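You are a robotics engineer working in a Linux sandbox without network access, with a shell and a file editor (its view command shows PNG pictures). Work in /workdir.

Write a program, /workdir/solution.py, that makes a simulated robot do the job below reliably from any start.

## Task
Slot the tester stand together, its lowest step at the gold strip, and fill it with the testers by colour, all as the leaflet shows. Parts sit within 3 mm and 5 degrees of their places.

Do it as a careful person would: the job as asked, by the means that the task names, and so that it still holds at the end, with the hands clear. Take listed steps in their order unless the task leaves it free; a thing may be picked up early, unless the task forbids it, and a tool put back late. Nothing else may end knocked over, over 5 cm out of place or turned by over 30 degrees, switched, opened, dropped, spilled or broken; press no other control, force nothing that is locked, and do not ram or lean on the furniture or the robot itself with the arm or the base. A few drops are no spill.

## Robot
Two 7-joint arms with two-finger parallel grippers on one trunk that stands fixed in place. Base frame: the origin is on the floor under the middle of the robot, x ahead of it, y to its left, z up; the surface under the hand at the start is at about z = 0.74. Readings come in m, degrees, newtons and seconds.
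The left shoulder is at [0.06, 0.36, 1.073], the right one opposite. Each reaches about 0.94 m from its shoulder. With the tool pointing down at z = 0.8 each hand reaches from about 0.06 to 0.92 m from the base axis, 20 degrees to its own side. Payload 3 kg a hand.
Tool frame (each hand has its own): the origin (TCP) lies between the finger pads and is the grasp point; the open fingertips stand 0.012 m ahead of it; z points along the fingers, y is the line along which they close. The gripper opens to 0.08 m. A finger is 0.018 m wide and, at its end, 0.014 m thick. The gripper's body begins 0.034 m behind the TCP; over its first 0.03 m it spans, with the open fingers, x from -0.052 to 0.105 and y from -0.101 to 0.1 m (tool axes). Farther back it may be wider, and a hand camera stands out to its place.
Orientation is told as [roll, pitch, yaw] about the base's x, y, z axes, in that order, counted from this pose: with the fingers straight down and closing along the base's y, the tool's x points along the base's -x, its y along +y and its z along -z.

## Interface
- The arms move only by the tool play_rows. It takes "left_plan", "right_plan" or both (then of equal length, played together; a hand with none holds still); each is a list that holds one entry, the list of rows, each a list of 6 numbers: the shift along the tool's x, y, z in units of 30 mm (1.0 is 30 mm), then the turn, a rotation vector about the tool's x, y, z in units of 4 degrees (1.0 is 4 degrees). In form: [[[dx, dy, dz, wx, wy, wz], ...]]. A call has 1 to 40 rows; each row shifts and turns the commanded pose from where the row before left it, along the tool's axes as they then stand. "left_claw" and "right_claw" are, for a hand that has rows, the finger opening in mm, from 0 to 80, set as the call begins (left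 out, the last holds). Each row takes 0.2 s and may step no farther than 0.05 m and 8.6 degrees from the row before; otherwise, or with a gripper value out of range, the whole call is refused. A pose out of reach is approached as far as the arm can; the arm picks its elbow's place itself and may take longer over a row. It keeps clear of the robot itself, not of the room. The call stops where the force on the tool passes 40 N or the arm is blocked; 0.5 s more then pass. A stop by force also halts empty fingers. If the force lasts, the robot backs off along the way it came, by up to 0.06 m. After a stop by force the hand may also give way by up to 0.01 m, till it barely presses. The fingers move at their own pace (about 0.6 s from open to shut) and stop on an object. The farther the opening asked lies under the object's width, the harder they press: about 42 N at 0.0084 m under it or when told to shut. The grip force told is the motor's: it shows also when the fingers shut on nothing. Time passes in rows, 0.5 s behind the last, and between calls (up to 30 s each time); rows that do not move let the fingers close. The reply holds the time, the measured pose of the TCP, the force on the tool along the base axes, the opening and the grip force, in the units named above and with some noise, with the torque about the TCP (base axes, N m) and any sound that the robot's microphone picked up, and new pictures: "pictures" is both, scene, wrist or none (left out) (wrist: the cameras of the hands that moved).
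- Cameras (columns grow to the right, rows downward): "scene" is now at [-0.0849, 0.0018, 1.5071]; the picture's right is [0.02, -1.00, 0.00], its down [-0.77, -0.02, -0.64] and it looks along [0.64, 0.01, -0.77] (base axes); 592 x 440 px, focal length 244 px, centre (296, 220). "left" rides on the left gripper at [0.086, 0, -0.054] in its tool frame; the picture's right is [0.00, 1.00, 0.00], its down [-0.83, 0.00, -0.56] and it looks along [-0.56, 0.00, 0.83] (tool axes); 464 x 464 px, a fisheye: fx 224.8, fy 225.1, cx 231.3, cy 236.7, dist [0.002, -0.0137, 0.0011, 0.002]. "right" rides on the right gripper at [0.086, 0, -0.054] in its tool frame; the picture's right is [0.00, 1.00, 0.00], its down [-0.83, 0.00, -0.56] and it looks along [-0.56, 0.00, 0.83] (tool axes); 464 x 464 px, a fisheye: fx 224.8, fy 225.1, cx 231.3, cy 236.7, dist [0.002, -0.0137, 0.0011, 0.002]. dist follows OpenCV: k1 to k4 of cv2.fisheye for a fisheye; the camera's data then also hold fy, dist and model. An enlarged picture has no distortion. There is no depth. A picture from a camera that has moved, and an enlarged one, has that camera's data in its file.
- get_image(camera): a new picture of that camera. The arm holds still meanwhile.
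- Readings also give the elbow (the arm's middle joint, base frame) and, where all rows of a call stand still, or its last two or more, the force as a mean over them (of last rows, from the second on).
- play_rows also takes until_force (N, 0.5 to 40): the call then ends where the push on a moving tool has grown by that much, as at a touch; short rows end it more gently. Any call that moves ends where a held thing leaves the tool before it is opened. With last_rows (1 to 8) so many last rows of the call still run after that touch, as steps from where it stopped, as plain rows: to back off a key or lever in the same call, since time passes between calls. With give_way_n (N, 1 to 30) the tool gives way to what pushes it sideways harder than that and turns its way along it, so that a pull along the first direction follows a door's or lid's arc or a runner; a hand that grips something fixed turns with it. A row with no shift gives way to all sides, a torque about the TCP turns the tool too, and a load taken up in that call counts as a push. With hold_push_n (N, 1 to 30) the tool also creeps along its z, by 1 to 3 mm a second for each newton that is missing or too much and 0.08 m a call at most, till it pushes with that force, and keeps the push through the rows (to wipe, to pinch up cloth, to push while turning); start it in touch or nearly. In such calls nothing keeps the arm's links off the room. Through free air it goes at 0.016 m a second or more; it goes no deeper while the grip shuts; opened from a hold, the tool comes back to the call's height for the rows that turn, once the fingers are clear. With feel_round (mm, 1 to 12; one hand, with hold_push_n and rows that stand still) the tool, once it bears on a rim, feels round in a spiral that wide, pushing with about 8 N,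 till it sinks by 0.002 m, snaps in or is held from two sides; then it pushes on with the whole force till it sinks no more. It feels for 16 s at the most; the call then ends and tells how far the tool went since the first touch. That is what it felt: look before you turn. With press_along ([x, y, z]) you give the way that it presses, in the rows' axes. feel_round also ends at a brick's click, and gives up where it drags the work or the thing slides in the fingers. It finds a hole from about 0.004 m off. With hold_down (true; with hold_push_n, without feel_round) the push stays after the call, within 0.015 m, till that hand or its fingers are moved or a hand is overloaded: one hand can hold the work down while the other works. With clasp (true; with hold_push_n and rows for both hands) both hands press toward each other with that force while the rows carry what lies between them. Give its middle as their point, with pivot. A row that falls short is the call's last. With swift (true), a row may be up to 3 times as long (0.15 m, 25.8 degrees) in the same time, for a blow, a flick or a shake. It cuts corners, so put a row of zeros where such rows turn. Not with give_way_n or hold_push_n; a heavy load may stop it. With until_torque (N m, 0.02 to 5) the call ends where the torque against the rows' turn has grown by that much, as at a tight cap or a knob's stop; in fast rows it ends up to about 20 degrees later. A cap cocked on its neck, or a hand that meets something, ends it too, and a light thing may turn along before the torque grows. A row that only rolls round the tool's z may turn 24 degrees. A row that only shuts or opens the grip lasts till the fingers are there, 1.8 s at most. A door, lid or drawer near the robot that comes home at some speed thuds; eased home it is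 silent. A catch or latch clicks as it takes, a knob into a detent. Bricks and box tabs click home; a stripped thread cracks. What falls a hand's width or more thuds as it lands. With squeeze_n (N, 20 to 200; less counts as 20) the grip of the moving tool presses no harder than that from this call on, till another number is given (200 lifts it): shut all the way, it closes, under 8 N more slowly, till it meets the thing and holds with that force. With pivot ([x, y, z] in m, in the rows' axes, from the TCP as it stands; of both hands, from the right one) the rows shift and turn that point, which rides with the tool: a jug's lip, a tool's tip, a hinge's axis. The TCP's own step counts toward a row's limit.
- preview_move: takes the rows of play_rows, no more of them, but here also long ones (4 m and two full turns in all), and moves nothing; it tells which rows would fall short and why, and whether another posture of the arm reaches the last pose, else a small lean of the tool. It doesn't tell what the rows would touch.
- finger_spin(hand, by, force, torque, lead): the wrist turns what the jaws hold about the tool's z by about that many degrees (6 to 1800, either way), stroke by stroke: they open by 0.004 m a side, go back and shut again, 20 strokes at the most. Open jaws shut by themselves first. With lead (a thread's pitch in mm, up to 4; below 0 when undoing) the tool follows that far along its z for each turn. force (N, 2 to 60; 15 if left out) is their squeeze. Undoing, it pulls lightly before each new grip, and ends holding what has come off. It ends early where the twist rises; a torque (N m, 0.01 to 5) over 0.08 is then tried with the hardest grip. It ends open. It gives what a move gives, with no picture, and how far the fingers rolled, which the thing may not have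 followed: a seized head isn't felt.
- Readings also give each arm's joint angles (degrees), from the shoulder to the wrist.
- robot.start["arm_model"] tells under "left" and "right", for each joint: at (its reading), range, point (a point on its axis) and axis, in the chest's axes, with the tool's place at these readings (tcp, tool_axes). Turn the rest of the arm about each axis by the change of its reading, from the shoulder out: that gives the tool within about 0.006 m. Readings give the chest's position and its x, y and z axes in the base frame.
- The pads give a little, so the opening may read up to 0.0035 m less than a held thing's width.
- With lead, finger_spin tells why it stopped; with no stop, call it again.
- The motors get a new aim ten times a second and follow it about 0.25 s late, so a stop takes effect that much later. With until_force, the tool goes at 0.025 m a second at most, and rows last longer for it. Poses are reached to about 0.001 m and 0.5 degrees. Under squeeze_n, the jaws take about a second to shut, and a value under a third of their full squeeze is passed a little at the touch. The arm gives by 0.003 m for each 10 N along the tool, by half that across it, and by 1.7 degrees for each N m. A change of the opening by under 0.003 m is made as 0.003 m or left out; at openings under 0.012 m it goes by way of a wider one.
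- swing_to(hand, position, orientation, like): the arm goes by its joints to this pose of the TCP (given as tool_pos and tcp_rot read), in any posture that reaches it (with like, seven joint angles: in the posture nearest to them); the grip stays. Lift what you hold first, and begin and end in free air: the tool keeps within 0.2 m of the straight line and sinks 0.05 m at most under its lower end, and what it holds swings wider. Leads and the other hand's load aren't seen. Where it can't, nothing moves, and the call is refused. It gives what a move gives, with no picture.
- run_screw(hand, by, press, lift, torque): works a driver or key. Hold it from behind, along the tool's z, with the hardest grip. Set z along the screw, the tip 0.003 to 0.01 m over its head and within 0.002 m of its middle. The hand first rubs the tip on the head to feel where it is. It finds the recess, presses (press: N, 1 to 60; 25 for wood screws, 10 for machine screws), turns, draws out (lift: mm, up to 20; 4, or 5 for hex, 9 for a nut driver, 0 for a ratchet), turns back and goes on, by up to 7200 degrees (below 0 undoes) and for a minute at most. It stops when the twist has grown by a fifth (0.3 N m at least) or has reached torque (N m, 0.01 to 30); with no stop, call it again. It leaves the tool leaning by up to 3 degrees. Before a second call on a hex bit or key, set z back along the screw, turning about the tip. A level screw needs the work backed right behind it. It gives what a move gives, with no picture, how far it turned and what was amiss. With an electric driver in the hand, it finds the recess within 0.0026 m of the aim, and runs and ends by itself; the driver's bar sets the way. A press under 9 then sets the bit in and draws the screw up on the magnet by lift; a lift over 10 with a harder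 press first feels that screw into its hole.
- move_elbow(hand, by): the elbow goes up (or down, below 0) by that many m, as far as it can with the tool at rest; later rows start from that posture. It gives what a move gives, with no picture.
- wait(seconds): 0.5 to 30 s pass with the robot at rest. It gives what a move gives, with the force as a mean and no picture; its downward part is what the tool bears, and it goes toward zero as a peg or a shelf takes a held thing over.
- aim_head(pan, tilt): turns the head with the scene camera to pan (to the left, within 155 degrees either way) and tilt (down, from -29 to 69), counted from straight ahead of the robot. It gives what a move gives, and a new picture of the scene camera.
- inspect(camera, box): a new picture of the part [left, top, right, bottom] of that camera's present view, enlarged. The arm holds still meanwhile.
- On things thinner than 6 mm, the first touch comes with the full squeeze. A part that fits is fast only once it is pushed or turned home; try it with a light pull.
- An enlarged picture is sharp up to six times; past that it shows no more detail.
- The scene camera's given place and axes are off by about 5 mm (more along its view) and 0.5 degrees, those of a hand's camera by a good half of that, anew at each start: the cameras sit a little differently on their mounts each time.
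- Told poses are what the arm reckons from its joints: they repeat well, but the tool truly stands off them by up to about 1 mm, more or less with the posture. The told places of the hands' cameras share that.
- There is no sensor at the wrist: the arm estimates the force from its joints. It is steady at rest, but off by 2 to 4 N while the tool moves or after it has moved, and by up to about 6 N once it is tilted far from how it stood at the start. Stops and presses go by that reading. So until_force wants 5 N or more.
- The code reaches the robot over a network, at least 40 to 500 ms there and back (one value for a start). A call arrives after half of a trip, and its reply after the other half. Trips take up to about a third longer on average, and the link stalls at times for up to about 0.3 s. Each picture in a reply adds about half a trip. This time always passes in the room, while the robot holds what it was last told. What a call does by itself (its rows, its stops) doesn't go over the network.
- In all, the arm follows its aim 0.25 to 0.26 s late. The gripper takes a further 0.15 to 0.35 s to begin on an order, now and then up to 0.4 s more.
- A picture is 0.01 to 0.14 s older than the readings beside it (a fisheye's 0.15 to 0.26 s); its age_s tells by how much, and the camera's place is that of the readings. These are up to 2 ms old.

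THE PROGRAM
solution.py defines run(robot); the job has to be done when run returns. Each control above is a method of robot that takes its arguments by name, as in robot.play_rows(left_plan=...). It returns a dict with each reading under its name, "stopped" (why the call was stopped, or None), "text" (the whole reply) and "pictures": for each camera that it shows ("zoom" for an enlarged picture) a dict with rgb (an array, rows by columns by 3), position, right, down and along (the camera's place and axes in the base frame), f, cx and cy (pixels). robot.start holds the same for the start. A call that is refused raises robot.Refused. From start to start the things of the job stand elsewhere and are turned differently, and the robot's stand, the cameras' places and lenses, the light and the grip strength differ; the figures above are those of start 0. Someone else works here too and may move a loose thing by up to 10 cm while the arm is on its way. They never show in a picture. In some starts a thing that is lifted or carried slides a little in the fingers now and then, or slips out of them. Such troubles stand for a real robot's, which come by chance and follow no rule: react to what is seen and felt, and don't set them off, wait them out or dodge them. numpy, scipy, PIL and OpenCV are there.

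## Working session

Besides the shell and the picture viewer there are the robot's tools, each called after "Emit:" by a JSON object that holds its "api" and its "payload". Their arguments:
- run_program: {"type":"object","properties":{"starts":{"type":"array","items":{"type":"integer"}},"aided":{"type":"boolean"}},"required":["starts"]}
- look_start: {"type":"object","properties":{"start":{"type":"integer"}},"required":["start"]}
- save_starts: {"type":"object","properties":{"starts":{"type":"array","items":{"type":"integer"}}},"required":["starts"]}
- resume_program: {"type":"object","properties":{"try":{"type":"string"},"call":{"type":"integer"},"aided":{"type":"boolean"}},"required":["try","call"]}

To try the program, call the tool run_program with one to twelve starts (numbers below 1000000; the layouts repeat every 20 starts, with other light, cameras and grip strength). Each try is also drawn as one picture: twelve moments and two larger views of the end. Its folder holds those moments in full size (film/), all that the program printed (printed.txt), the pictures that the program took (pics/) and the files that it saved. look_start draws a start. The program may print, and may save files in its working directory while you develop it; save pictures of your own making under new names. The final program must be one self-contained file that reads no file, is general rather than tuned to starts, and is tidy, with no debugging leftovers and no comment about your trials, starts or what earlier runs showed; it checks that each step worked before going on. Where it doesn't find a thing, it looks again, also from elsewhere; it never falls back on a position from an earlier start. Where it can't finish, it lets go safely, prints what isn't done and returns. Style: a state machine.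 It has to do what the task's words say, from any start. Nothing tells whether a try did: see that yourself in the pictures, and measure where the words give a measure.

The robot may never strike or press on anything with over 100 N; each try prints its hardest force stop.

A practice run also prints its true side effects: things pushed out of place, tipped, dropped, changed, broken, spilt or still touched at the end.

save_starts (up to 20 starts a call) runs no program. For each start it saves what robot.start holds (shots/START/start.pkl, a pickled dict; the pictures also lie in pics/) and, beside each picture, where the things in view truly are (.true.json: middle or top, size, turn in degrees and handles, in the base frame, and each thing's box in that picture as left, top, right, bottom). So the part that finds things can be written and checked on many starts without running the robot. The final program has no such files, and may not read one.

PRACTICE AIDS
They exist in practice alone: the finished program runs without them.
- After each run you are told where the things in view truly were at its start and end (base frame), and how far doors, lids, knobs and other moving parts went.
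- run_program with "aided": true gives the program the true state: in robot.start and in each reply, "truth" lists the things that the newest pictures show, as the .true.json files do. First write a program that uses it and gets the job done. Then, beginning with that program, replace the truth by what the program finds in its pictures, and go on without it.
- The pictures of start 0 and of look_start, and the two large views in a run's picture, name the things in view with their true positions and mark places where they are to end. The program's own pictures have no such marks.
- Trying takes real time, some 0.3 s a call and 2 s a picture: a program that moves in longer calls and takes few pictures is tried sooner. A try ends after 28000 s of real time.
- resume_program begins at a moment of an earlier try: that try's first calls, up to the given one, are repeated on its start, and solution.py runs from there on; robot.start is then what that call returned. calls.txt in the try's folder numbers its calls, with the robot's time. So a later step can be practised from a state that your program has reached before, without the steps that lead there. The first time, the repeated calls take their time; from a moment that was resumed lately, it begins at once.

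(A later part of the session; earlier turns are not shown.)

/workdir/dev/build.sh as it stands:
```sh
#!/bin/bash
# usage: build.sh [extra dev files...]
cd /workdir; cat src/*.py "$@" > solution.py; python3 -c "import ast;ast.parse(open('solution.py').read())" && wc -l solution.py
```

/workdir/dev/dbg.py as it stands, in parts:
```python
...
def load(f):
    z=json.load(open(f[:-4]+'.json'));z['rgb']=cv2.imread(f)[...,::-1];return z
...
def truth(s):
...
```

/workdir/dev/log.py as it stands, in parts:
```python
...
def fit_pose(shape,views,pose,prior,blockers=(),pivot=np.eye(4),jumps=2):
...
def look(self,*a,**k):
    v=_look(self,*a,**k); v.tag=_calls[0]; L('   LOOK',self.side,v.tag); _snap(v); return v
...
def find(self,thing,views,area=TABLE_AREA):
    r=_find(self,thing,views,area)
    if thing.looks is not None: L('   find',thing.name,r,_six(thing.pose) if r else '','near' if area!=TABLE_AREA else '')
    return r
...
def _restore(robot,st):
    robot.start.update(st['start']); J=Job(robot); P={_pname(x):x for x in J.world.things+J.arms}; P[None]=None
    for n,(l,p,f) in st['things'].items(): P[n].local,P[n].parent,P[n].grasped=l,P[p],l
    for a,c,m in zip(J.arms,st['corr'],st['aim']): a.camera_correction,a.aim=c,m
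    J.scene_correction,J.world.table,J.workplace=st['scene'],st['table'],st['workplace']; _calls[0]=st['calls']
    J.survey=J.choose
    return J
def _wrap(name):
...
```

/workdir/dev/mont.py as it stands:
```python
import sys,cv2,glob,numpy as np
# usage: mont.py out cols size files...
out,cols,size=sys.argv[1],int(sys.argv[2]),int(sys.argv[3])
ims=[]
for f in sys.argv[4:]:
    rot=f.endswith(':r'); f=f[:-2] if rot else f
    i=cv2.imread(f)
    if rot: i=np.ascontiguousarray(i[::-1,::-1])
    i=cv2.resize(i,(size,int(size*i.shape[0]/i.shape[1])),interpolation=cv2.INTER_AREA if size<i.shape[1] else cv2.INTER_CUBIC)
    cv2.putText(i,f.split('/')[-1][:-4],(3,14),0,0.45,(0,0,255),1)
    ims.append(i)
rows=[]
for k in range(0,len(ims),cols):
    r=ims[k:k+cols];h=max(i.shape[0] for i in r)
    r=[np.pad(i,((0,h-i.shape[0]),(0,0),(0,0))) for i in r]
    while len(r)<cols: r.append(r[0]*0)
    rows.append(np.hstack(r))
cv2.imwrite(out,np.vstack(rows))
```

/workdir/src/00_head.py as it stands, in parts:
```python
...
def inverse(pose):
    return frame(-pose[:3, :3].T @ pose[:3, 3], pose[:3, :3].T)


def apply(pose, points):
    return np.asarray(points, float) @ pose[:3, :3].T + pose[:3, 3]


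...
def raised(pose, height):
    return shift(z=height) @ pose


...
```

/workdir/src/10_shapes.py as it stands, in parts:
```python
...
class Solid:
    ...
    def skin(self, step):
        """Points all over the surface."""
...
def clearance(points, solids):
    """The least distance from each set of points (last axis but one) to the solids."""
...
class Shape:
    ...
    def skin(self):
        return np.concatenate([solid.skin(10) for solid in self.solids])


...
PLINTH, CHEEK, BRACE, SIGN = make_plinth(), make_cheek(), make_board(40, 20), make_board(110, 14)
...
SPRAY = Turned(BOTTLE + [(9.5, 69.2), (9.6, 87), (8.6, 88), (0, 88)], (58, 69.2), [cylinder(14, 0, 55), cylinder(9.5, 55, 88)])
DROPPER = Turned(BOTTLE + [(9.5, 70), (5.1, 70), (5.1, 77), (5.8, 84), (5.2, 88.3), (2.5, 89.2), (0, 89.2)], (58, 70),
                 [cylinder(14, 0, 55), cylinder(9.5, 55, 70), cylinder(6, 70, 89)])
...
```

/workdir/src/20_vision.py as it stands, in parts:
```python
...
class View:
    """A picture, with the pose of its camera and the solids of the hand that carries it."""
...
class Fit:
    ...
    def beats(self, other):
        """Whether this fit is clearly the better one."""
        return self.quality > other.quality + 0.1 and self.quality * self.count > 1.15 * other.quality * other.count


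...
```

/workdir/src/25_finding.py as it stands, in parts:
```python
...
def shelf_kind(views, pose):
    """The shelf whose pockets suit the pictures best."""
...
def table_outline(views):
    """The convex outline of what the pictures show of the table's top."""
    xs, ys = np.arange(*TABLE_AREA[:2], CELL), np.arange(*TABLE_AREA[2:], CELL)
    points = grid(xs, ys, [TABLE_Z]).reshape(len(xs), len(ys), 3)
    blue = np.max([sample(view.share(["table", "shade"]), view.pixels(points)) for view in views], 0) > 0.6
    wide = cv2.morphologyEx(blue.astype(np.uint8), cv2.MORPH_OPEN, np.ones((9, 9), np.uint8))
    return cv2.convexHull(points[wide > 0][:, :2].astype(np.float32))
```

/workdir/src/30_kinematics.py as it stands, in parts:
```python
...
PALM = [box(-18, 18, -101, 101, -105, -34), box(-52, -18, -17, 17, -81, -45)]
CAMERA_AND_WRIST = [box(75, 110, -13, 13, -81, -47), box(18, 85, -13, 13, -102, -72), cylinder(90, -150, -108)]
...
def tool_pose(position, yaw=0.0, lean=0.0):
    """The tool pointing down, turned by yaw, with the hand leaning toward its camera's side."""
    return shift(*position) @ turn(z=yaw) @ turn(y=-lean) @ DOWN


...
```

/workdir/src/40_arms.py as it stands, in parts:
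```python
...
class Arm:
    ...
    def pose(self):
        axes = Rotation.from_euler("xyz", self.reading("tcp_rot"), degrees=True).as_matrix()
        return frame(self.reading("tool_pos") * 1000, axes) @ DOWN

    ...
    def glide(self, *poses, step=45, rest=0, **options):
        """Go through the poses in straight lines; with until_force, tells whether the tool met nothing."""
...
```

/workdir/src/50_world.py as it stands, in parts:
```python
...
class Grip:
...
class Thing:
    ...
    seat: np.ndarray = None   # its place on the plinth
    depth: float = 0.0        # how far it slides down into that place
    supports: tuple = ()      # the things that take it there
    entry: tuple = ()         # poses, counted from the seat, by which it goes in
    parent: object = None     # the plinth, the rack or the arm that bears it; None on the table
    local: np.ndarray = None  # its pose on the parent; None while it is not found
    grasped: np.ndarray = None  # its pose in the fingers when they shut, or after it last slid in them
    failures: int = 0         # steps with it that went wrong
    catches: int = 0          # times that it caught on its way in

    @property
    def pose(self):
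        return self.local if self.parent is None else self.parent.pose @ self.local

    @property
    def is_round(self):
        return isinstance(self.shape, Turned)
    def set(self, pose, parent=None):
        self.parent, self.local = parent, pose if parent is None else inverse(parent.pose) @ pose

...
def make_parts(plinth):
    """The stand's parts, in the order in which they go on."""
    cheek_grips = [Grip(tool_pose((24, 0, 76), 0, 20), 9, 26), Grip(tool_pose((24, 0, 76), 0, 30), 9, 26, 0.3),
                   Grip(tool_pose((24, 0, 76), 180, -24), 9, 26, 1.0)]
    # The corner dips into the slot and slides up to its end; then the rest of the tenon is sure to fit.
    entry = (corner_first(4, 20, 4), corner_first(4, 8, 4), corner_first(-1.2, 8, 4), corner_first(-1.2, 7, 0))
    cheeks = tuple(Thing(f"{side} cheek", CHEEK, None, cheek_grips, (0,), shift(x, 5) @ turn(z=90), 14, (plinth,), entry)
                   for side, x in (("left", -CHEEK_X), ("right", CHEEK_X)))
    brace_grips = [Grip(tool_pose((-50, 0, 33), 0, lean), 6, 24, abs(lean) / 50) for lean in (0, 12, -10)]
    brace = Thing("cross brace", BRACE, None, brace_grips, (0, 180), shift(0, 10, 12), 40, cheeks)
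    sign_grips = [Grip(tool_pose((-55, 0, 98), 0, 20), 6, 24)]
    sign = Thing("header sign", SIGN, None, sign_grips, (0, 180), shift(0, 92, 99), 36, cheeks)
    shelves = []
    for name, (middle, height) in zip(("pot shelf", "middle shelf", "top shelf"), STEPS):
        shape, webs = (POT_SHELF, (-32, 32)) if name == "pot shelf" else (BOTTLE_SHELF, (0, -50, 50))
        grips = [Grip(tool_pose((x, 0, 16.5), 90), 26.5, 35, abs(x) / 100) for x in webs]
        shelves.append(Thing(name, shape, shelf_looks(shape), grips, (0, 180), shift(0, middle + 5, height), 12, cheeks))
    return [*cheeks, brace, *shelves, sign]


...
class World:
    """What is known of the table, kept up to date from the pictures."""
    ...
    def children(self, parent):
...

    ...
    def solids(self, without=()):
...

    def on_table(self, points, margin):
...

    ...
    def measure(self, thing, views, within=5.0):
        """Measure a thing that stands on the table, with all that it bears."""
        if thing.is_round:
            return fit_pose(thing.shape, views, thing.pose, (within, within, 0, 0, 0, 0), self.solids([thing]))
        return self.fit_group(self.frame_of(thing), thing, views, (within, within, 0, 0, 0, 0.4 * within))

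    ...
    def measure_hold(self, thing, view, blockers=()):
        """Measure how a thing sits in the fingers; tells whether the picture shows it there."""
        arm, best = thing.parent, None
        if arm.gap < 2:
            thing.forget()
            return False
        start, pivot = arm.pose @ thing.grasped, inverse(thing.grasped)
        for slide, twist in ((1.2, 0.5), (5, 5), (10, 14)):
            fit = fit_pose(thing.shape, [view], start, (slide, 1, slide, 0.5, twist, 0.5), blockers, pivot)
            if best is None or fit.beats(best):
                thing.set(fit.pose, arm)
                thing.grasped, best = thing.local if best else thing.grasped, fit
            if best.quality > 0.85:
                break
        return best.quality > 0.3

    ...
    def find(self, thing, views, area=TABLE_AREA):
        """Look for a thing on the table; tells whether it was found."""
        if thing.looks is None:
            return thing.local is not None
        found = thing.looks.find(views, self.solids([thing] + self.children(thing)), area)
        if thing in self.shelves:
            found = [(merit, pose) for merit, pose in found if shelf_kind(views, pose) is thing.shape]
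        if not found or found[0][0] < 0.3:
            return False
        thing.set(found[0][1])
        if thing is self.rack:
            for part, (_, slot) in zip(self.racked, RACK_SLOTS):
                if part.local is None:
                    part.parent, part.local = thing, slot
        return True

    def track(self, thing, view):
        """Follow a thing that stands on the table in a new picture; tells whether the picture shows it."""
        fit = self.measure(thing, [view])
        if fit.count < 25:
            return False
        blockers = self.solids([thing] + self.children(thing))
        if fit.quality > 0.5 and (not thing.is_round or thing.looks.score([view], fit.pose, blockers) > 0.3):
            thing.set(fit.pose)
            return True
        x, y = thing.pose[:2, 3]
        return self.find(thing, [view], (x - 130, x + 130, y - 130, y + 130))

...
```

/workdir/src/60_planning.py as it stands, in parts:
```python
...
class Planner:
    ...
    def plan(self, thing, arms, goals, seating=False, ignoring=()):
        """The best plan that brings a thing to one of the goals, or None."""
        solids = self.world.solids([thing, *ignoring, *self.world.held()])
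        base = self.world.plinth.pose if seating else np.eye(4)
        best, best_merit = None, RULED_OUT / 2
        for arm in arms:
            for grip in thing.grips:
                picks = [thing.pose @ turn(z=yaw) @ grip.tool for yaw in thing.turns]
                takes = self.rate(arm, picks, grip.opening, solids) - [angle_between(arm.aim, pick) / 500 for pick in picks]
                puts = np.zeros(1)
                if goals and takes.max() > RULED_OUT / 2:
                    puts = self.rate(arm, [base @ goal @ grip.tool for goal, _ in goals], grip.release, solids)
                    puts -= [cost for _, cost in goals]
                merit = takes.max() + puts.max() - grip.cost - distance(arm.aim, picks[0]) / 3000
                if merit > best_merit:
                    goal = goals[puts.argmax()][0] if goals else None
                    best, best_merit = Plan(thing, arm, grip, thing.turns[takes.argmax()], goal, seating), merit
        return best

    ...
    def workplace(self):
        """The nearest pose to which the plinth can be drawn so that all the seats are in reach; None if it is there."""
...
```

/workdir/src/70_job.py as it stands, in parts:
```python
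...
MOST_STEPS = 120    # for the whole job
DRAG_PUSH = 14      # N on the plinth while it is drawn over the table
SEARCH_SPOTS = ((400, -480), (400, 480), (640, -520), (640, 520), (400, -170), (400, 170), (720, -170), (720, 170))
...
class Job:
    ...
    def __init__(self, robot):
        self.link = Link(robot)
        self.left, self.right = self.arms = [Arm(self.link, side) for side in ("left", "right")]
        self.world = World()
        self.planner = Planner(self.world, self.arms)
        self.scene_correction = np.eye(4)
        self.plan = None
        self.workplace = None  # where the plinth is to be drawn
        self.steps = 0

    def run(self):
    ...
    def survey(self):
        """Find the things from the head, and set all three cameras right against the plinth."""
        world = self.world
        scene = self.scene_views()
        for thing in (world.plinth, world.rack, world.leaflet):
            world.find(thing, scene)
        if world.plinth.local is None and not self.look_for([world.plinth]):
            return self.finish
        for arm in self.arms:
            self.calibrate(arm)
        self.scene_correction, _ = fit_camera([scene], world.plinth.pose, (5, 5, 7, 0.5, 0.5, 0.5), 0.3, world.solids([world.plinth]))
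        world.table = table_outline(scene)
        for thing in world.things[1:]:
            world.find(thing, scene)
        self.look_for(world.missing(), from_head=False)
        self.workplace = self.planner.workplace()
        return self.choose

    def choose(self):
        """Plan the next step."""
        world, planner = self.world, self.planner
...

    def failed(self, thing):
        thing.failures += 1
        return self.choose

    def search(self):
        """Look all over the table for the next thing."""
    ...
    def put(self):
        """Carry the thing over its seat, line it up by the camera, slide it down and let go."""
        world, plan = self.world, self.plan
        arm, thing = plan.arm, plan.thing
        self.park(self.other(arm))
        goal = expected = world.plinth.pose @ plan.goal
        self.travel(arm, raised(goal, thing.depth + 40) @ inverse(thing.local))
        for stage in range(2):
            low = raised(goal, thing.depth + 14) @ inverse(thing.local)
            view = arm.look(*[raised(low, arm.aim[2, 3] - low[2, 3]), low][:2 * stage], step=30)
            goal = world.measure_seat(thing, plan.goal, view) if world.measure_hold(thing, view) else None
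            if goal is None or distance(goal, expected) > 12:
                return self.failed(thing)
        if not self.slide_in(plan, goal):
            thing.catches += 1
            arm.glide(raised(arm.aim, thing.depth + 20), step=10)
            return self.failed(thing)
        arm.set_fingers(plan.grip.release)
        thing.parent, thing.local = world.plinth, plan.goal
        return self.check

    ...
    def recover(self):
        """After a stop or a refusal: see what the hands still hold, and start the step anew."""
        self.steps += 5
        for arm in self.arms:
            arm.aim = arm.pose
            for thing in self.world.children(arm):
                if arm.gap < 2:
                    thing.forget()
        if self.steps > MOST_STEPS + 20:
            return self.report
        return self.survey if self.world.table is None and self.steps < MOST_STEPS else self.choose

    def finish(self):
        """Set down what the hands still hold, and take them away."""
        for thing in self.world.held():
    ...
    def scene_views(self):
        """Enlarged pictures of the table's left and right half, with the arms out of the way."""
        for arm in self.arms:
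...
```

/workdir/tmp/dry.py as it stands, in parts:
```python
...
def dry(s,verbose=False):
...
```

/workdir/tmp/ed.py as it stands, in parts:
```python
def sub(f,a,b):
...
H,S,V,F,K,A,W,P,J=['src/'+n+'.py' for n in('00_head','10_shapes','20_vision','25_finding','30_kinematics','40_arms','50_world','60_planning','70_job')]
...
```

```bash
cd /workdir; cat tmp/ed.py tmp/rooms.py tmp/dry.py tmp/crop.py dev/exp3.py
```

```text
def sub(f,a,b):
    f='/workdir/'+f; s=open(f).read(); assert s.count(a)>=1,(f,a); open(f,'w').write(s.replace(a,b))
def between(f,a,b,new):
    f='/workdir/'+f; s=open(f).read(); i=s.index(a); j=s.index(b,i) if b else len(s); open(f,'w').write(s[:i]+new+s[j:])
H,S,V,F,K,A,W,P,J=['src/'+n+'.py' for n in('00_head','10_shapes','20_vision','25_finding','30_kinematics','40_arms','50_world','60_planning','70_job')]
D='dev/log.py'
exec(open('/workdir/tmp/dry.py').read().split("    t0=time.time()")[0].replace("def dry(s,verbose=False):","def setup(s,verbose=False):")+"    return J\n")
if __name__=='__main__':
  for s in map(int,sys.argv[1:]):
    J=setup(s); W=J.world
    print(s,W.plinth.pose[:2,3],'%.0f'%yaw_of(W.plinth.pose),' '.join('%s:%s'%(t.name[:3],'/'.join('%d'%J.planner.seating_room(t,a,[W.plinth.pose])[0] for a in J.arms)) for t in W.waiting() if max(J.planner.seating_room(t,a,[W.plinth.pose])[0] for a in J.arms)<14))
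# plan-level dry run on the 20 layouts
exec(open('/workdir/dev/dbg.py').read())
import time
np.set_printoptions(precision=0,suppress=True,linewidth=200)
class R:
    class Refused(Exception): pass
def dry(s,verbose=False):
    r=R(); r.start=pickle.load(open(f'/workdir/shots/{s}/start.pkl','rb'))
    J=Job(r); W=J.world; T=truth(s)
    W.plinth.set(T['plinth']); W.plinth.local[2,3]=766
    rk=T['cheek1']@shift(y=-75); rk[2,3]=760; W.rack.set(rk)
    for part,(_,slot) in zip([*W.cheeks,W.brace,W.sign],RACK_SLOTS): part.parent,part.local=W.rack,slot
    sc=[View(r.start['pictures']['scene'])]
    W.table=table_outline(sc)
    W.shelves[0].set(T['pshelf']); W.shelves[1].set(T['bshelf'])
    for t in W.testers:
        n=t.name.split()[0]
        if n in T: t.set(shift(*T[n][:3,3]))
    W.find(W.leaflet,sc)
    for t in W.missing():
        if not W.find(t,sc):
            if t.is_round:
                for y in (-480,480,-540,540,-400,400):
                    if clearance(np.array([[450.,y,770]]),W.solids())>45: t.set(shift(450,y,740)); break
            elif t is not W.leaflet: t.set(shift(y=-82 if T['bshelf'][1,3]<T['pshelf'][1,3] else 82)@T['bshelf'])
    if verbose: print([(t.name,t.pose[:2,3],round(yaw_of(t.pose))) for t in W.shelves+[W.leaflet] if t.local is not None])
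    t0=time.time(); J.workplace=J.planner.workplace(); out=['%d plinth %s %.0f'%(s,W.plinth.pose[:2,3],yaw_of(W.plinth.pose)),'table x0 %.0f'%W.table[:,0,0].min(),'wp %s %.1fs'%(None if J.workplace is None else J.workplace[:2,3],time.time()-t0)]
    held={}
    for k in range(60):
        st=J.choose(); n=st.__name__; p=J.plan
        if n in('take','put'):
            if p.goal is None: p.thing.parent=p.arm; p.thing.local=inverse(p.grip.tool); p.arm.link.reply=dict(p.arm.link.reply,**{p.arm.side+'_tool_pos':[.36,.6*(1 if p.arm.side=='left' else -1),1.13]}); out.append('hold'+p.arm.side[0])
            elif p.seating: p.thing.parent,p.thing.local=W.plinth,p.goal; gi=[i for i,g in enumerate(p.thing.grips) if g is p.grip][0]; out.append(p.thing.name[:3]+p.arm.side[0].upper()+(str(gi) if gi else ''))
            else: p.thing.set(p.goal); out.append('ASIDE(%s%s%s)'%(p.thing.name[:3],p.arm.side[0].upper(),p.goal[:2,3]))
        elif n=='hand_over':
            a=J.other(W.sign.parent); W.sign.parent=a; a.link.reply=dict(a.link.reply,**{a.side+'_tool_pos':[.36,.6*(1 if a.side=='left' else -1),1.13]}); out.append('HO')
        elif n=='draw_plinth':
            d=J.planner.plan_drag(J.workplace,J.arms); out.append('DRAG(%s)'%(d and (d[0].side,d[1][:2,3]),)); W.plinth.set(J.workplace); J.workplace=None
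        elif n=='choose': out.append('?')
        else: out.append(n+str([t.name for t in W.waiting()][:1])); break
    print(' '.join(out),'%.0fs'%(time.time()-t0),flush=True)
for s in map(int,sys.argv[1:]): dry(s)
# rectified close views of held / standing testers
exec(open('/workdir/dev/dbg.py').read())
def view_of(d,n):
    import os
    S=pickle.load(open(f'{d}/st_{n:03d}.pkl','rb'))
    fs=sorted(f for f in glob.glob(f'{d}/pics/*_left.json')+glob.glob(f'{d}/pics/*_right.json') if not os.path.basename(f).startswith('000'))
    sts=sorted(int(os.path.basename(f)[3:-4]) for f in glob.glob(f'{d}/st_*.pkl'))
    f=fs[len(fs)-len(sts)+sts.index(n)] if len(fs)!=len(sts) else fs[sts.index(n)]; side='left' if 'left' in os.path.basename(f) else 'right'
    tool=S['tools'][side][0]; eye=apply(tool,[86,0,-54]); e=np.linalg.norm(np.array(json.load(open(f))['position'])*1000-eye)
    assert e<2,(e,len(fs),len(sts))
    return View(load(f[:-5]+'.png'),S['corr'][side],moved(fingers(S['tools'][side][1])+PALM,tool)),S,side
def rect(v,pose,k=7):
    e=apply(inverse(pose),v.eye); w=unit(np.array([-e[1],e[0],0]))
    g=grid(np.arange(100,-16,-1/k),np.arange(-24,24,1/k)); P=apply(pose,g[:,1:]*w+g[:,:1]*[0,0,1])
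    im=(sample(v.rgb,v.pixels(P).reshape(116*k,48*k,2))[...,::-1]*255).astype(np.uint8).copy()
    return im,lambda p:(lambda r,n:(lambda q:np.c_[(q@w+24)*k,(100-q[:,2])*k])(e+r*(-(e@n)/(r@n))[:,None]))(p-e,np.cross(w,[0,0,1]))
if __name__=='__main__':
    ims=[]
    for a in sys.argv[1:]:
        d,n,name=a.split(':'); v,S,side=view_of('runs/'+d,int(n)); pose=[p for t,p,_ in S['things'] if t.startswith(name)][0]
        shape=[s for k,s,_,c in LEAFLET_ROWS if name in c][0]
        f=fit_pose(shape,[v],pose,(1.5,1.5,0.01,0,0,0)) if pose[2,3]<742 else fit_pose(shape,[v],pose,(1,1,1,.3,.3,0)); pose=f.pose
        im,to=rect(v,pose); P,_=shape.edges(apply(inverse(pose),v.eye))
        for u in to(P): cv2.circle(im,(int(u[0]),int(u[1])),1,(0,255,0),-1)
        cv2.putText(im,'%.2f'%f.quality,(3,15),0,.5,(0,0,255)); ims.append(im)
    cv2.imwrite('tmp/m.jpg',np.hstack(ims))

def dev_setup(J):
    def stop(): L('stop'); return None
    J.take=stop
```

```bash
cd /workdir; grep -n -B14 -A8 "REFUSED" runs/016_start81/log.txt | head -70 | cut -c1-330
```

```text
589-457.1 #252     play_ l 2  [713.5  74.7 936.6] [ -0.2 -19.3   9.5] F [0.7 0.  1.4] gap 18.3  stops so far: 2, the hardest at 40 N
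590-458.4 #253     play_ l 1 {'until_force': 9} [713.5  74.8 923.7] [ -0.2 -19.5   9.5] F [ 0.1 -0.2  6.7] gap 18.3  stops so far: 2, the hardest at 40 N
591-458.4 #253    SLIDE teal spray l True end-home [0.  0.3 0.8] miss 0.8 fails 0
592-460.1 #254     play_ l 1 {'left_claw': 26.5} [713.7  74.8 923.8] [ -0.2 -19.3   9.5] F [ 1.3 -0.7  2. ] gap 26.3  stops so far: 2, the hardest at 40 N
593-460.1 #254 STATE check
594-461.7 #255     play_ l 5  [713.2  74.7 975.3] [ -0.2 -19.3   9.5] F [ 0.  -1.6  1.1] gap 26.3  stops so far: 2, the hardest at 40 N
595-461.7 #255    LOOK left 255
596-461.7 #255       fit group22 pr 5.0 d [ 0.1  0.1  0.   0.   0.  -0. ] q 0.71 1184
597-461.7 #255       fit SPRAY pr 1.5 d [-0.4  0.6  0.9  0.2  0.8 -0. ] q 0.83 132
598-461.7 #255    SEATED teal spray True h 0.9
599-461.7 #255 STATE choose
600-461.7 #255 STATE take black spray right turn 15 grip [0] seating True
601-465.1 #256     swing l 0  [ 359.8  600.2 1130.5] [ 0.  -0.2  0. ] F [ 2.  -0.8 -0.1] gap 26.3  stops so far: 2, the hardest at 40 N
602-467.7 #257     swing r 0  [ 615.4 -157.1 1054.9] [-8.5 -5.6  5.3] F [1.  1.5 0. ] gap 13.8  stops so far: 2, the hardest at 40 N
603:467.7 #258    REFUSED swing_to it found no way there; nothing moved
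604-467.7 #258 STATE recover
605-467.7 #258 STATE choose
606-467.7 #258 STATE take black spray right turn 15 grip [0] seating True
607:467.7 #259    REFUSED swing_to it found no way there; nothing moved
608-467.7 #259 STATE recover
609-467.7 #259 STATE choose
610-467.7 #259 STATE take black spray right turn 15 grip [0] seating True
611:467.7 #260    REFUSED swing_to it found no way there; nothing moved
612-467.7 #260 STATE recover
613-467.7 #260 STATE choose
614-467.7 #260 STATE take black spray right turn 15 grip [0] seating True
615:467.7 #261    REFUSED swing_to it found no way there; nothing moved
616-467.7 #261 STATE recover
617-467.7 #261 STATE choose
618-467.7 #261 STATE take black spray right turn 15 grip [0] seating True
619:467.7 #262    REFUSED swing_to it found no way there; nothing moved
620-467.7 #262 STATE recover
621-467.7 #262 STATE choose
622-467.7 #262 STATE take black spray right turn 15 grip [0] seating True
623:467.7 #263    REFUSED swing_to it found no way there; nothing moved
624-467.7 #263 STATE recover
625-467.7 #263 STATE choose
626-467.7 #263 STATE take black spray right turn 15 grip [0] seating True
627:467.7 #264    REFUSED swing_to it found no way there; nothing moved
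628-467.7 #264 STATE recover
629-467.7 #264 STATE choose
630-467.7 #264 STATE take black spray right turn 15 grip [0] seating True
631:467.7 #265    REFUSED swing_to it found no way there; nothing moved
632-467.7 #265 STATE recover
633-467.7 #265 STATE choose
634-467.7 #265 STATE take black spray right turn 15 grip [0] seating True
635:467.7 #266    REFUSED swing_to it found no way there; nothing moved
636-467.7 #266 STATE recover
637-467.7 #266 STATE choose
638-467.7 #266 STATE take black spray right turn 15 grip [0] seating True
639:467.7 #267    REFUSED swing_to it found no way there; nothing moved
640-467.7 #267 STATE recover
641-467.7 #267 STATE choose
642-467.7 #267 STATE take black spray right turn 15 grip [0] seating True
643:467.7 #268    REFUSED swing_to it found no way there; nothing moved
644-467.7 #268 STATE recover
645-467.7 #268 STATE choose
646-467.7 #268 STATE take black spray right turn 15 grip [0] seating True
647:467.7 #269    REFUSED swing_to it found no way there; nothing moved
648-467.7 #269 STATE recover
649-467.7 #269 STATE choose
650-467.7 #269 STATE take black spray right turn 15 grip [0] seating True
651:467.7 #270    REFUSED swing_to it found no way there; nothing moved
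652-467.7 #270 STATE recover
653-467.7 #270 STATE choose
654-467.7 #270 STATE take black spray right turn 15 grip [0] seating True
655:467.7 #271    REFUSED swing_to it found no way there; nothing moved
656-467.7 #271 STATE recover
657-467.7 #271 STATE choose
658-467.7 #271 STATE take black spray right turn 15 grip [0] seating True
```

```bash
cd /workdir; ls runs/016_start81 | head -20; grep -n "swing" runs/016_start81/calls.txt | tail -30 | cut -c1-300 | head -8; sed -n 255,260p runs/016_start81/calls.txt | cut -c1-400; python3 - <<'E'
import pickle,numpy as np
np.set_printoptions(precision=1,suppress=True)
S=pickle.load(open('runs/016_start81/st_255.pkl','rb'))
for n,p,par in S['things']: print(n,None if p is None else p[:3,3],par)
E
```

```text
calls.txt
film
film.png
job_019.pkl
job_032.pkl
job_046.pkl
job_049.pkl
job_064.pkl
job_080.pkl
job_096.pkl
job_103.pkl
job_114.pkl
job_130.pkl
job_143.pkl
job_158.pkl
job_167.pkl
job_183.pkl
job_199.pkl
job_209.pkl
job_225.pkl
115:115 209.5 s swing_to
116:116 212.2 s swing_to
123:123 223.8 s swing_to
132:132 239.8 s swing_to
133:133 241.7 s swing_to
134:134 244.8 s swing_to
136:136 249.6 s swing_to
143:143 260.7 s swing_to
255 461.7 s play_rows
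256 465.1 s swing_to
257 467.7 s swing_to
258 476.3 s swing_to
plinth [666.5 101.9 766. ] None
rack [ 726.2 -202.1  760. ] None
leaflet [882.4 422.8 740. ] None
left cheek [676.  209.9 766. ] plinth
right cheek [667.   -6.5 766. ] plinth
cross brace [676.5 101.5 778. ] plinth
pot shelf [598.6 104.7 786. ] plinth
middle shelf [656.5 102.3 818. ] plinth
top shelf [714.5  99.9 850. ] plinth
header sign [758.4  98.1 865. ] plinth
pink spray [717.6 174.8 854. ] plinth
purple spray [715.5 124.9 854. ] plinth
teal spray [713.4  74.9 854. ] plinth
black spray [170.  366.2 740. ] None
brown dropper [782.5 582.2 740. ] None
red dropper [ 502.9 -135.9  740. ] None
orange dropper [475.8 -23.6 740. ] None
blue dropper [424.1 361.2 740. ] None
white pot [445. 100. 740.] None
yellow pot [434.5 263.4 740. ] None
green pot [ 461.8 -333.3  740. ] None
```

```bash
cd /workdir; grep -n "find" runs/016_start81/log.txt | cut -c1-150 | head -70; ls runs/016_start81/pics | head -30
```

```text
4:  6.1 #5    find plinth True [725.4 111.5 766.  -91.7] 
5:  6.1 #5    find rack True [ 731.6 -204.5  760.    16.1] 
6:  6.1 #5    find leaflet True [885.3 422.6 740.    1.4] 
36: 37.7 #19    find rack True [ 727.8 -203.5  760.    16. ] 
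37: 37.7 #19    find leaflet True [882.4 422.8 740.    1.2] 
38: 37.7 #19    find pot shelf True [693.7 415.7 740.    0.9] 
39: 37.7 #19    find middle shelf True [683.3 490.  740.    0.2] 
40: 37.7 #19    find top shelf True [690.4 311.5 740.    1.9] 
41: 37.7 #19    find pink spray True [612.3 580.7 740.    0. ] 
42: 37.7 #19    find purple spray True [ 441.  -210.2  740.     0. ] 
43: 37.7 #19    find teal spray True [495.5 390.5 740.    0. ] 
44: 37.7 #19    find black spray True [170.  366.2 740.    0. ] 
45: 37.7 #19    find brown dropper True [777.5 581.  740.    0. ] 
46: 37.7 #19    find red dropper True [ 499.1 -139.2  740.     0. ] 
47: 37.7 #19    find orange dropper True [471.6 -28.6 740.    0. ] 
48: 37.7 #19    find blue dropper True [421.3 359.  740.    0. ] 
49: 37.7 #19    find white pot True [528.   35.8 740.    0. ] 
50: 37.7 #19    find yellow pot True [431.5 261.  740.    0. ] 
51: 37.7 #19    find green pot True [ 460.6 -336.1  740.     0. ] 
106: 99.0 #49    find plinth True [697.9 101.5 766.  -92.3] near
304:267.9 #146    find pink spray False  near
306:267.9 #146    find brown dropper False  near
000_left.json
000_left.png
000_right.json
000_right.png
000_scene.json
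000_scene.png
003_scene.json
003_scene.png
004_zoom.json
004_zoom.png
005_zoom.json
005_zoom.png
008_left.json
008_left.png
010_left.json
010_left.png
013_left.json
013_left.png
018_right.json
018_right.png
021_right.json
021_right.png
023_right.json
023_right.png
026_right.json
026_right.png
035_right.json
035_right.png
045_left.json
045_left.png
```

```bash
cd /workdir; python3 dev/mont.py tmp/m.jpg 2 800 runs/016_start81/pics/003_scene.png runs/016_start81/pics/004_zoom.png runs/016_start81/pics/005_zoom.png runs/016_start81/pics/000_scene.png
```

```text
(no output)
```

View /workdir/tmp/m.jpg

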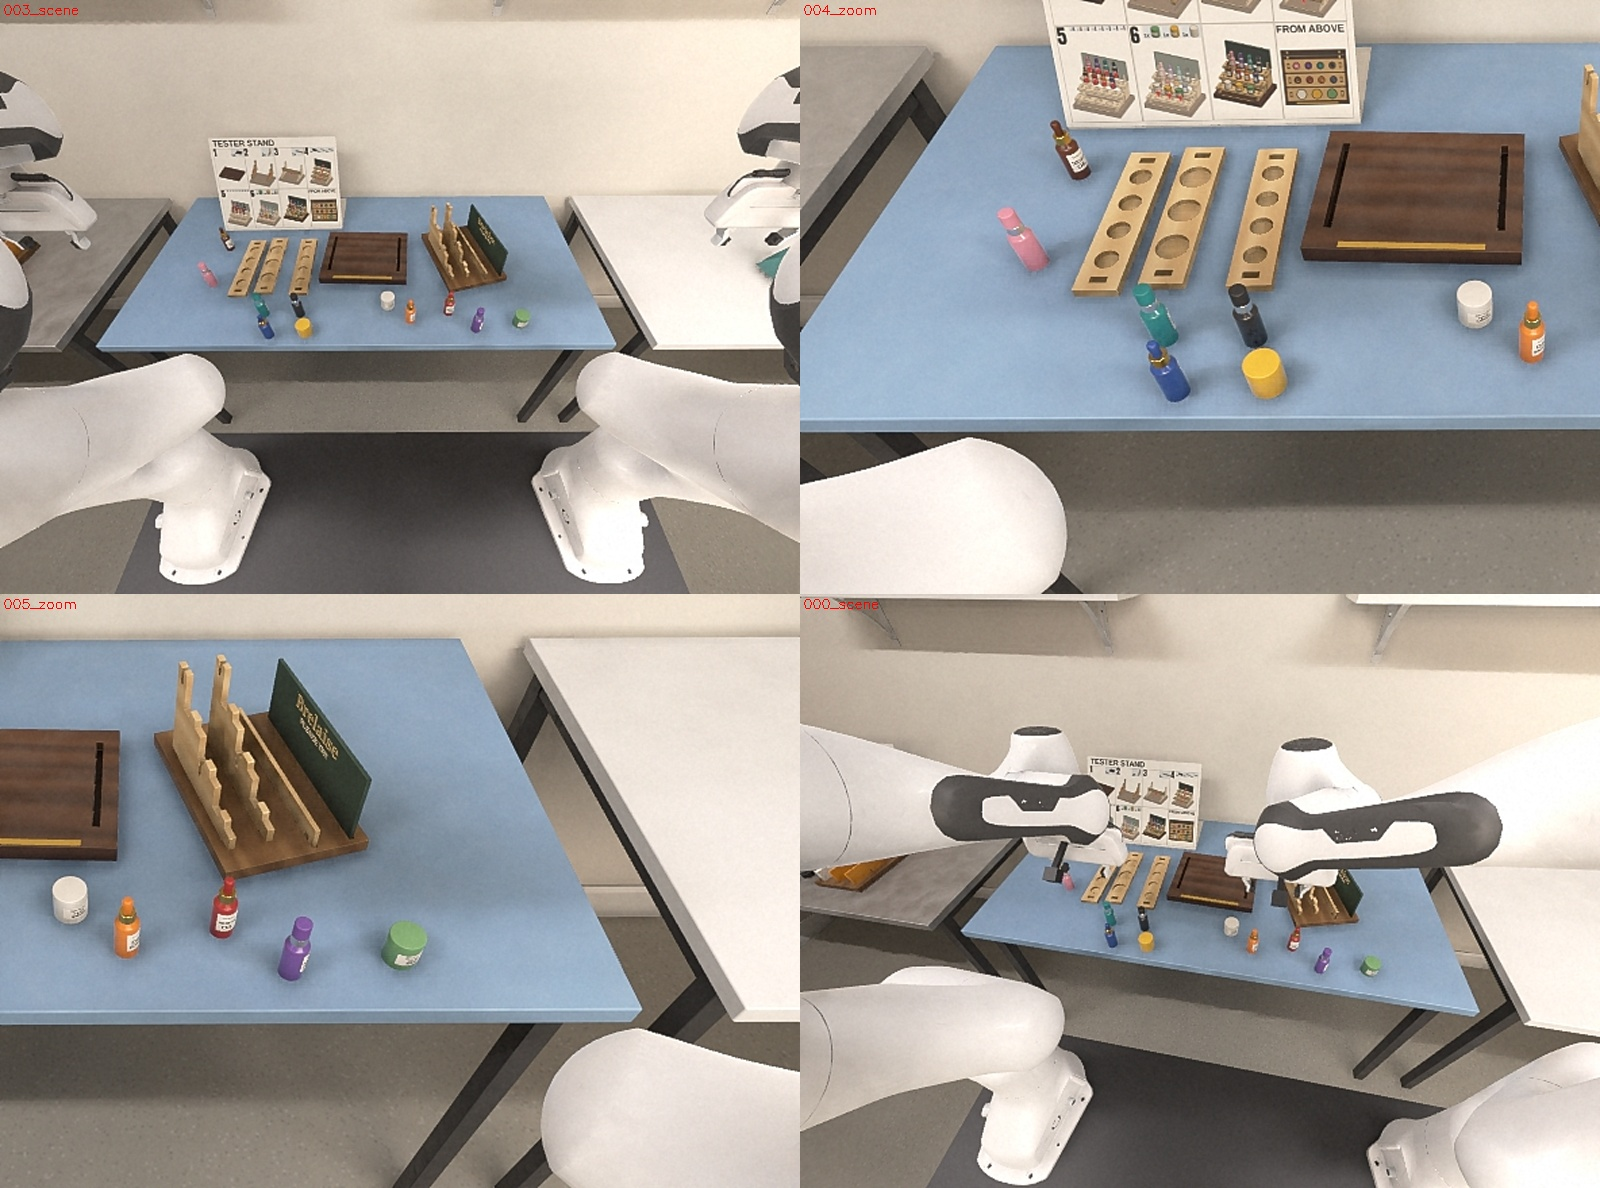

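```bash
cd /workdir; cat > tmp/t2.py <<'E'
exec(open('/workdir/dev/dbg.py').read())
np.set_printoptions(precision=0,suppress=True,linewidth=200)
for s in range(20):
    T=truth(s); P=np.array([T[n][:2,3] for n in T if n in('white','yellow','green','brown','red','orange','blue','pink','purple','pshelf','bshelf')])
    st=pickle.load(open(f'/workdir/shots/{s}/start.pkl','rb')); o=table_outline([View(st['pictures']['scene'])])[:,0]
    print(s,P.min(0),P.max(0),'table',o.min(0),o.max(0))
# self clearance of grips
W=World()
def selfgap(shape,tool):
    pts=np.concatenate([s.skin(3) for s in PALM+CAMERA_AND_WRIST])
    return clearance(apply(tool,pts),shape.solids)
for p,l in (((32,0,64),20),((32,0,66),20),((22,0,70),10),((24,0,76),20),((24,0,76),30),((26,0,66),25),((24,0,64),20),((24,0,66),20)): print(p,l,selfgap(CHEEK,tool_pose(p,0,l)))
print(selfgap(CHEEK,tool_pose((24,0,76),180,-24)),selfgap(CHEEK,tool_pose((24,0,68),180,-24)))
for z in (89,88,87): print('sign',z,selfgap(SIGN,tool_pose((-55,0,z),0,20)))
for l in (0,12,-10): print('brace',selfgap(BRACE,tool_pose((-50,0,29.5),0,l)))
for z in (69.5,67,66):
  print(z,[(l,round(float(selfgap(SPRAY,tool_pose((0,0,z),0,l))),1),round(float(selfgap(DROPPER,tool_pose((0,0,z),0,l))),1)) for l in (0,10,20,28)])
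E
python3 tmp/t2.py
```

```text
0 [ 343. -447.] [588. 500.] table [ 282. -676.] [998. 720.]
1 [ 423. -334.] [779. 581.] table [ 374. -584.] [998. 748.]
2 [ 340. -436.] [642. 322.] table [ 274. -684.] [978. 704.]
3 [ 361. -360.] [624. 356.] table [ 282. -620.] [994. 748.]
4 [ 330. -422.] [604. 284.] table [ 282. -700.] [998. 616.]
5 [ 328. -333.] [586. 387.] table [ 282. -684.] [998. 720.]
6 [ 314. -478.] [566. 468.] table [ 270. -700.] [982. 688.]
7 [ 479. -316.] [719. 466.] table [ 426. -612.] [998. 748.]
8 [ 333. -501.] [765. 348.] table [ 270. -700.] [978. 664.]
9 [ 425. -285.] [697. 414.] table [ 374. -588.] [998. 748.]
10 [ 327. -280.] [574. 408.] table [ 278. -692.] [998. 716.]
11 [ 339. -377.] [727. 451.] table [ 266. -624.] [970. 748.]
12 [ 433. -507.] [685. 396.] table [ 378. -700.] [998. 680.]
13 [ 441. -433.] [691. 246.] table [ 378. -700.] [998. 636.]
14 [ 398. -413.] [652. 437.] table [ 326. -700.] [998. 664.]
15 [ 234. -436.] [485. 420.] table [ 182. -700.] [886. 668.]
16 [ 459. -406.] [754. 466.] table [ 386. -616.] [998. 748.]
17 [ 258. -445.] [471. 350.] table [ 186. -700.] [886. 672.]
18 [ 358. -380.] [613. 349.] table [ 286. -624.] [998. 748.]
19 [ 342. -405.] [559. 450.] table [ 282. -684.] [998. 720.]
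(32, 0, 64) 20 5.231607362588591
(32, 0, 66) 20 6.526890168787858
(22, 0, 70) 10 6.604164838377045
(24, 0, 76) 20 14.566332427353066
(24, 0, 76) 30 22.056811815952617
(26, 0, 66) 25 10.692254624810122
(24, 0, 64) 20 8.018066725372998
(24, 0, 66) 20 9.834278863183886
14.441884739887257 6.441884739887257
sign 89 4.793186526858847
sign 88 3.7931865268588467
sign 87 2.7931865268588467
brace 23.5
brace 19.01460799022972
brace 19.857796404410337
69.5 [(0, 15.5, 14.5), (10, 14.1, 13.8), (20, 13.4, 13.7), (28, 13.2, 14.0)]
67 [(0, 13.0, 12.0), (10, 11.7, 11.3), (20, 11.1, 11.3), (28, 11.1, 11.8)]
66 [(0, 12.0, 11.0), (10, 10.7, 10.4), (20, 10.2, 10.4), (28, 10.2, 10.9)]
```

```bash
cd /workdir; cat > tmp/e.py <<'E'
exec(open('/workdir/tmp/ed.py').read())
sub(W,'''    cheek_grips = [Grip(tool_pose((24, 0, 76), 0, 20), 9, 26), Grip(tool_pose((24, 0, 76), 0, 30), 9, 26, 0.3),
                   Grip(tool_pose((24, 0, 76), 180, -24), 9, 26, 1.0)]
''','''    cheek_grips = [Grip(tool_pose((along, 0, height), yaw, lean), 9, 26, cost) for along, height, yaw, lean, cost in
                   ((31, 64, 0, 20, 0), (24, 70, 0, 11, 0.5), (24, 76, 0, 20, 1.2), (24, 76, 0, 30, 1.4), (24, 70, 180, -24, 1.6))]
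''')
sub(W,"(-50, 0, 33)","(-50, 0, 30)")
sub(W,"(-55, 0, 98)","(-55, 0, 89)")
sub(W,'''        start, pivot = arm.pose @ thing.grasped, inverse(thing.grasped)
        for slide, twist in ((1.2, 0.5), (5, 5), (10, 14)):
            fit = fit_pose(thing.shape, [view], start, (slide, 1, slide, 0.5, twist, 0.5), blockers, pivot)
''','''        start, pivot = arm.pose @ thing.grasped, inverse(thing.grasped)
        for drop, slide, twist in ((0, 1.2, 0.5), (6, 5, 2), (18, 5, 2), (6, 10, 14)):
            fit = fit_pose(thing.shape, [view], raised(start, -drop), (slide, 1, slide, 0.5, twist, 0.5), blockers, pivot)
''')
sub(W,'''        found = thing.looks.find(views, self.solids([thing] + self.children(thing)), area)
        if thing in self.shelves:
            found = [(merit, pose) for merit, pose in found if shelf_kind(views, pose) is thing.shape]
''','''        found = thing.looks.find(views, self.solids([thing] + self.children(thing)), area)
        found = [(merit, pose) for merit, pose in found if self.on_table([pose[:3, 3]], -10)
                 and (thing not in self.shelves or shelf_kind(views, pose) is thing.shape)]
''')
sub(W,'''        fit = self.measure(thing, [view])
        if fit.count < 25:
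            return False
''','''        fit = self.measure(thing, [view])
        if fit.count < 25:
            return False
        if fit.quality < 0.68 and not thing.is_round:
            wide = self.measure(thing, [view], within=16)
            fit = wide if wide.beats(fit) else fit
''')
sub(W,"(within, within, 0, 0, 0, 0.4 * within))","(within, within, 0, 0, 0, 1 + within / 5), 2 + (within > 10))")
sub(J,'''        scene = self.scene_views()
        for thing in (world.plinth, world.rack, world.leaflet):
''','''        scene = self.scene_views()
        world.table = table_outline([View(self.link.reply["pictures"]["scene"])])
        for thing in (world.plinth, world.rack, world.leaflet):
''')
sub(J,"        world.table = table_outline(scene)\n","")
sub(J,'''        self.workplace = self.planner.workplace()
        return self.choose

    def choose(self):''','''        self.workplace = self.planner.workplace()
        self.surveyed = True
        return self.choose

    def choose(self):''')
sub(J,"        self.steps = 0\n","        self.surveyed = False\n        self.steps = 0\n")
sub(J,'''        if self.steps > MOST_STEPS + 20:
            return self.report
        return self.survey if self.world.table is None and self.steps < MOST_STEPS else self.choose
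''','''        if self.steps > MOST_STEPS + 20:
            return self.report
        if not self.surveyed:
            return self.survey if self.steps < MOST_STEPS else self.finish
        return self.failed(self.plan.thing) if self.plan else self.choose
''')
sub(J,'''    def failed(self, thing):
        thing.failures += 1
''','''    def failed(self, thing):
        thing.failures += 1
        if self.plan and self.plan.thing is thing:
            thing.bad_tries += ((self.plan.arm, self.plan.grip, self.plan.turn),)
''')
sub(W,'''    catches: int = 0 ''','''    bad_tries: tuple = ()     # the arm, grip and turn of each of those
    catches: int = 0 ''')
sub(P,'''                puts = np.zeros(1)
''','''                takes -= [sum(0.3 * (1 + (tried is grip and abs(yaw - turned) < 40)) for by, tried, turned in thing.bad_tries if by is arm)
                          for yaw in thing.turns]
                puts = np.zeros(1)
''')
sub(J,'''            view = arm.look(*[raised(low, arm.aim[2, 3] - low[2, 3]), low][:2 * stage], step=30)
''','''            if stage:
                arm.glide(raised(low, arm.aim[2, 3] - low[2, 3]), raised(low, 20), step=30)
                arm.glide(low, until_force=9)
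            view = arm.look()
''')
sub(J,"DRAG_PUSH = 14 ","DRAG_PUSH = 16 ")
sub(D,"    J.survey=J.choose\n","    J.survey=J.choose; J.surveyed=True\n")
sub('tmp/dry.py',"            else: p.thing.set(p.goal); out","            else: p.thing.set(p.goal,W.rack if p.thing in W.racked else None); out")
sub('tmp/dry.py',"if n in('take','put'):","if n in('take','put','lay_down'):")
E
python3 tmp/e.py; dev/build.sh dev/log.py; (timeout 560 python3 tmp/dry.py 0 1 2 3 4 5 6 7 8 9 > tmp/d1.txt 2>&1 &  timeout 560 python3 tmp/dry.py 10 11 12 13 14 15 16 17 18 19 > tmp/d2.txt 2>&1; wait); cat tmp/d1.txt tmp/d2.txt
```

```text
1795 solution.py
0 plinth [588. -25.] -7 table x0 282 wp None 1.4s lefR rigR1 holdr HO croR HO potL1 midL topL heaR pinR purR teaR blaR1 broL redR oraR bluR2 whiR yelR greR1 finish[] 9s
1 plinth [722. 112.] -92 table x0 374 wp [662. 112.] 3.1s ASIDE(whiR[445. 100.]) DRAG(('left', array([-107.,  -15.]))) lefL rigR1 holdr HO croR HO potL midL2 topL heaR pinL1 purL teaL blaR broL redL oraR bluR whiR yelR greL finish[] 14s
2 plinth [591.  16.] -101 table x0 274 wp None 1.3s lefR rigR1 holdr HO croR HO potL1 midL topL heaR pinL1 purR teaL blaR broR redR oraL bluL whiR yelR greL finish[] 8s
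3 plinth [606.  54.] 82 table x0 282 wp None 1.3s lefR rigR1 holdl croR HO potL midL1 topL heaR pinR purR teaR blaR broR redL oraL bluL whiL yelL greL finish[] 8s
4 plinth [592. -71.] -86 table x0 282 wp None 1.3s lefR rigR1 holdr HO croR potR midR1 HO topL heaR pinL1 purL teaR blaR broR redL1 oraL bluR whiL yelR greL finish[] 8s
5 plinth [597.   9.] -97 table x0 282 wp None 1.4s lefR rigR1 holdr HO croR HO potL midL topL heaR pinL1 purL teaR blaR broR redL oraR bluL whiL yelL greL finish[] 8s
6 plinth [676. -70.] -176 table x0 270 wp [656. -50.] 2.9s DRAG(('left', array([-107.,  -15.]))) lefR ? ? ? ? ? ? ? ? finish['right cheek'] 15s
7 plinth [738.  64.] -105 table x0 426 wp [698.  24.] 2.8s DRAG(('left', array([107., -15.]))) lefR3 rigR1 holdr HO croR HO potL midL topL2 heaR pinL1 purR teaL blaR broL redL oraL bluR whiR yelL greR finish[] 10s
8 plinth [613. -32.] -84 table x0 270 wp None 1.3s lefR rigR1 holdr HO croR potR midR1 HO topL heaR pinR purR teaL blaL broR redR oraR bluL whiL yelR greL finish[] 7s
9 plinth [808.  91.] -180 table x0 374 wp [728. 131.] 3.7s ASIDE(oraL[420. 125.]) DRAG(('right', array([110.,   5.]))) lefL rigL2 holdr HO croR HO potL1 midL topL heaR pinL1 purL ASIDE(teaR[420. -75.]) teaL blaL broL redL oraL bluL whiL yelL greL finish[] 15s
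10 plinth [689. -13.] 91 table x0 278 wp [609. -13.] 3.3s DRAG(('left', array([107., -15.]))) lefR rigR1 holdr HO croR HO potL1 midL topL heaR pinR1 purR teaL blaL broR redL oraR bluR whiR yelR greL finish[] 11s
11 plinth [571.  74.] -91 table x0 266 wp None 1.3s lefR rigR1 holdl croR HO potL midL ? ? ? ? ? ? ? ? finish['top shelf'] 7s
12 plinth [711. -55.] -94 table x0 378 wp None 1.4s lefR rigR1 holdr HO croR HO potL midL topL1 heaR pinR1 purL teaL blaR broL redL oraR bluR whiL yelL greR finish[] 8s
13 plinth [710. -75.] -81 table x0 378 wp [690. -75.] 2.6s DRAG(('left', array([-110.,  -15.]))) lefR rigR1 holdr HO croR HO potL midL topL1 heaR pinL1 purL teaR blaR broR redR oraR bluR whiR yelR greR finish[] 9s
14 plinth [649. -38.] -92 table x0 326 wp None 1.4s lefR rigR1 holdr HO croR potR HO midL topL heaR pinL purL teaR blaR broL redR oraR bluR whiL yelR greL finish[] 9s
15 plinth [504. -80.] 2 table x0 182 wp None 1.3s lefR rigR1 holdr HO croR potR1 midR2 HO topL heaR pinR purL1 teaR blaR broR redL oraR bluR whiL yelR greR finish[] 8s
16 plinth [768.  37.] -180 table x0 386 wp [688.  37.] 3.2s ASIDE(purR[ 470. -100.]) ASIDE(pinL[470.  75.]) DRAG(('left', array([-107.,  -15.]))) lefL rigL2 holdr HO croR HO potL midL topL heaR pinL1 purL teaL blaR broL redR oraL1 bluL ASIDE(whiR[445. -50.]) whiL yelL greL finish[] 20s
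17 plinth [503. -39.] -94 table x0 186 wp None 2.1s lefR rigR1 holdr HO croR potR midR1 HO topL heaR pinL1 purL1 teaL blaR broR redL oraR bluL whiL yelR greL finish[] 8s
18 plinth [611.  53.] -91 table x0 286 wp None 1.1s lefR rigR1 holdr croL potL midL topL heaR pinR1 purR teaR1 blaR broR redR oraR bluL whiL yelR greL finish[] 6s
19 plinth [615. -19.] -174 table x0 282 wp None 1.3s lefR ? ? ? ? ? ? ? ? finish['right cheek'] 13s
```

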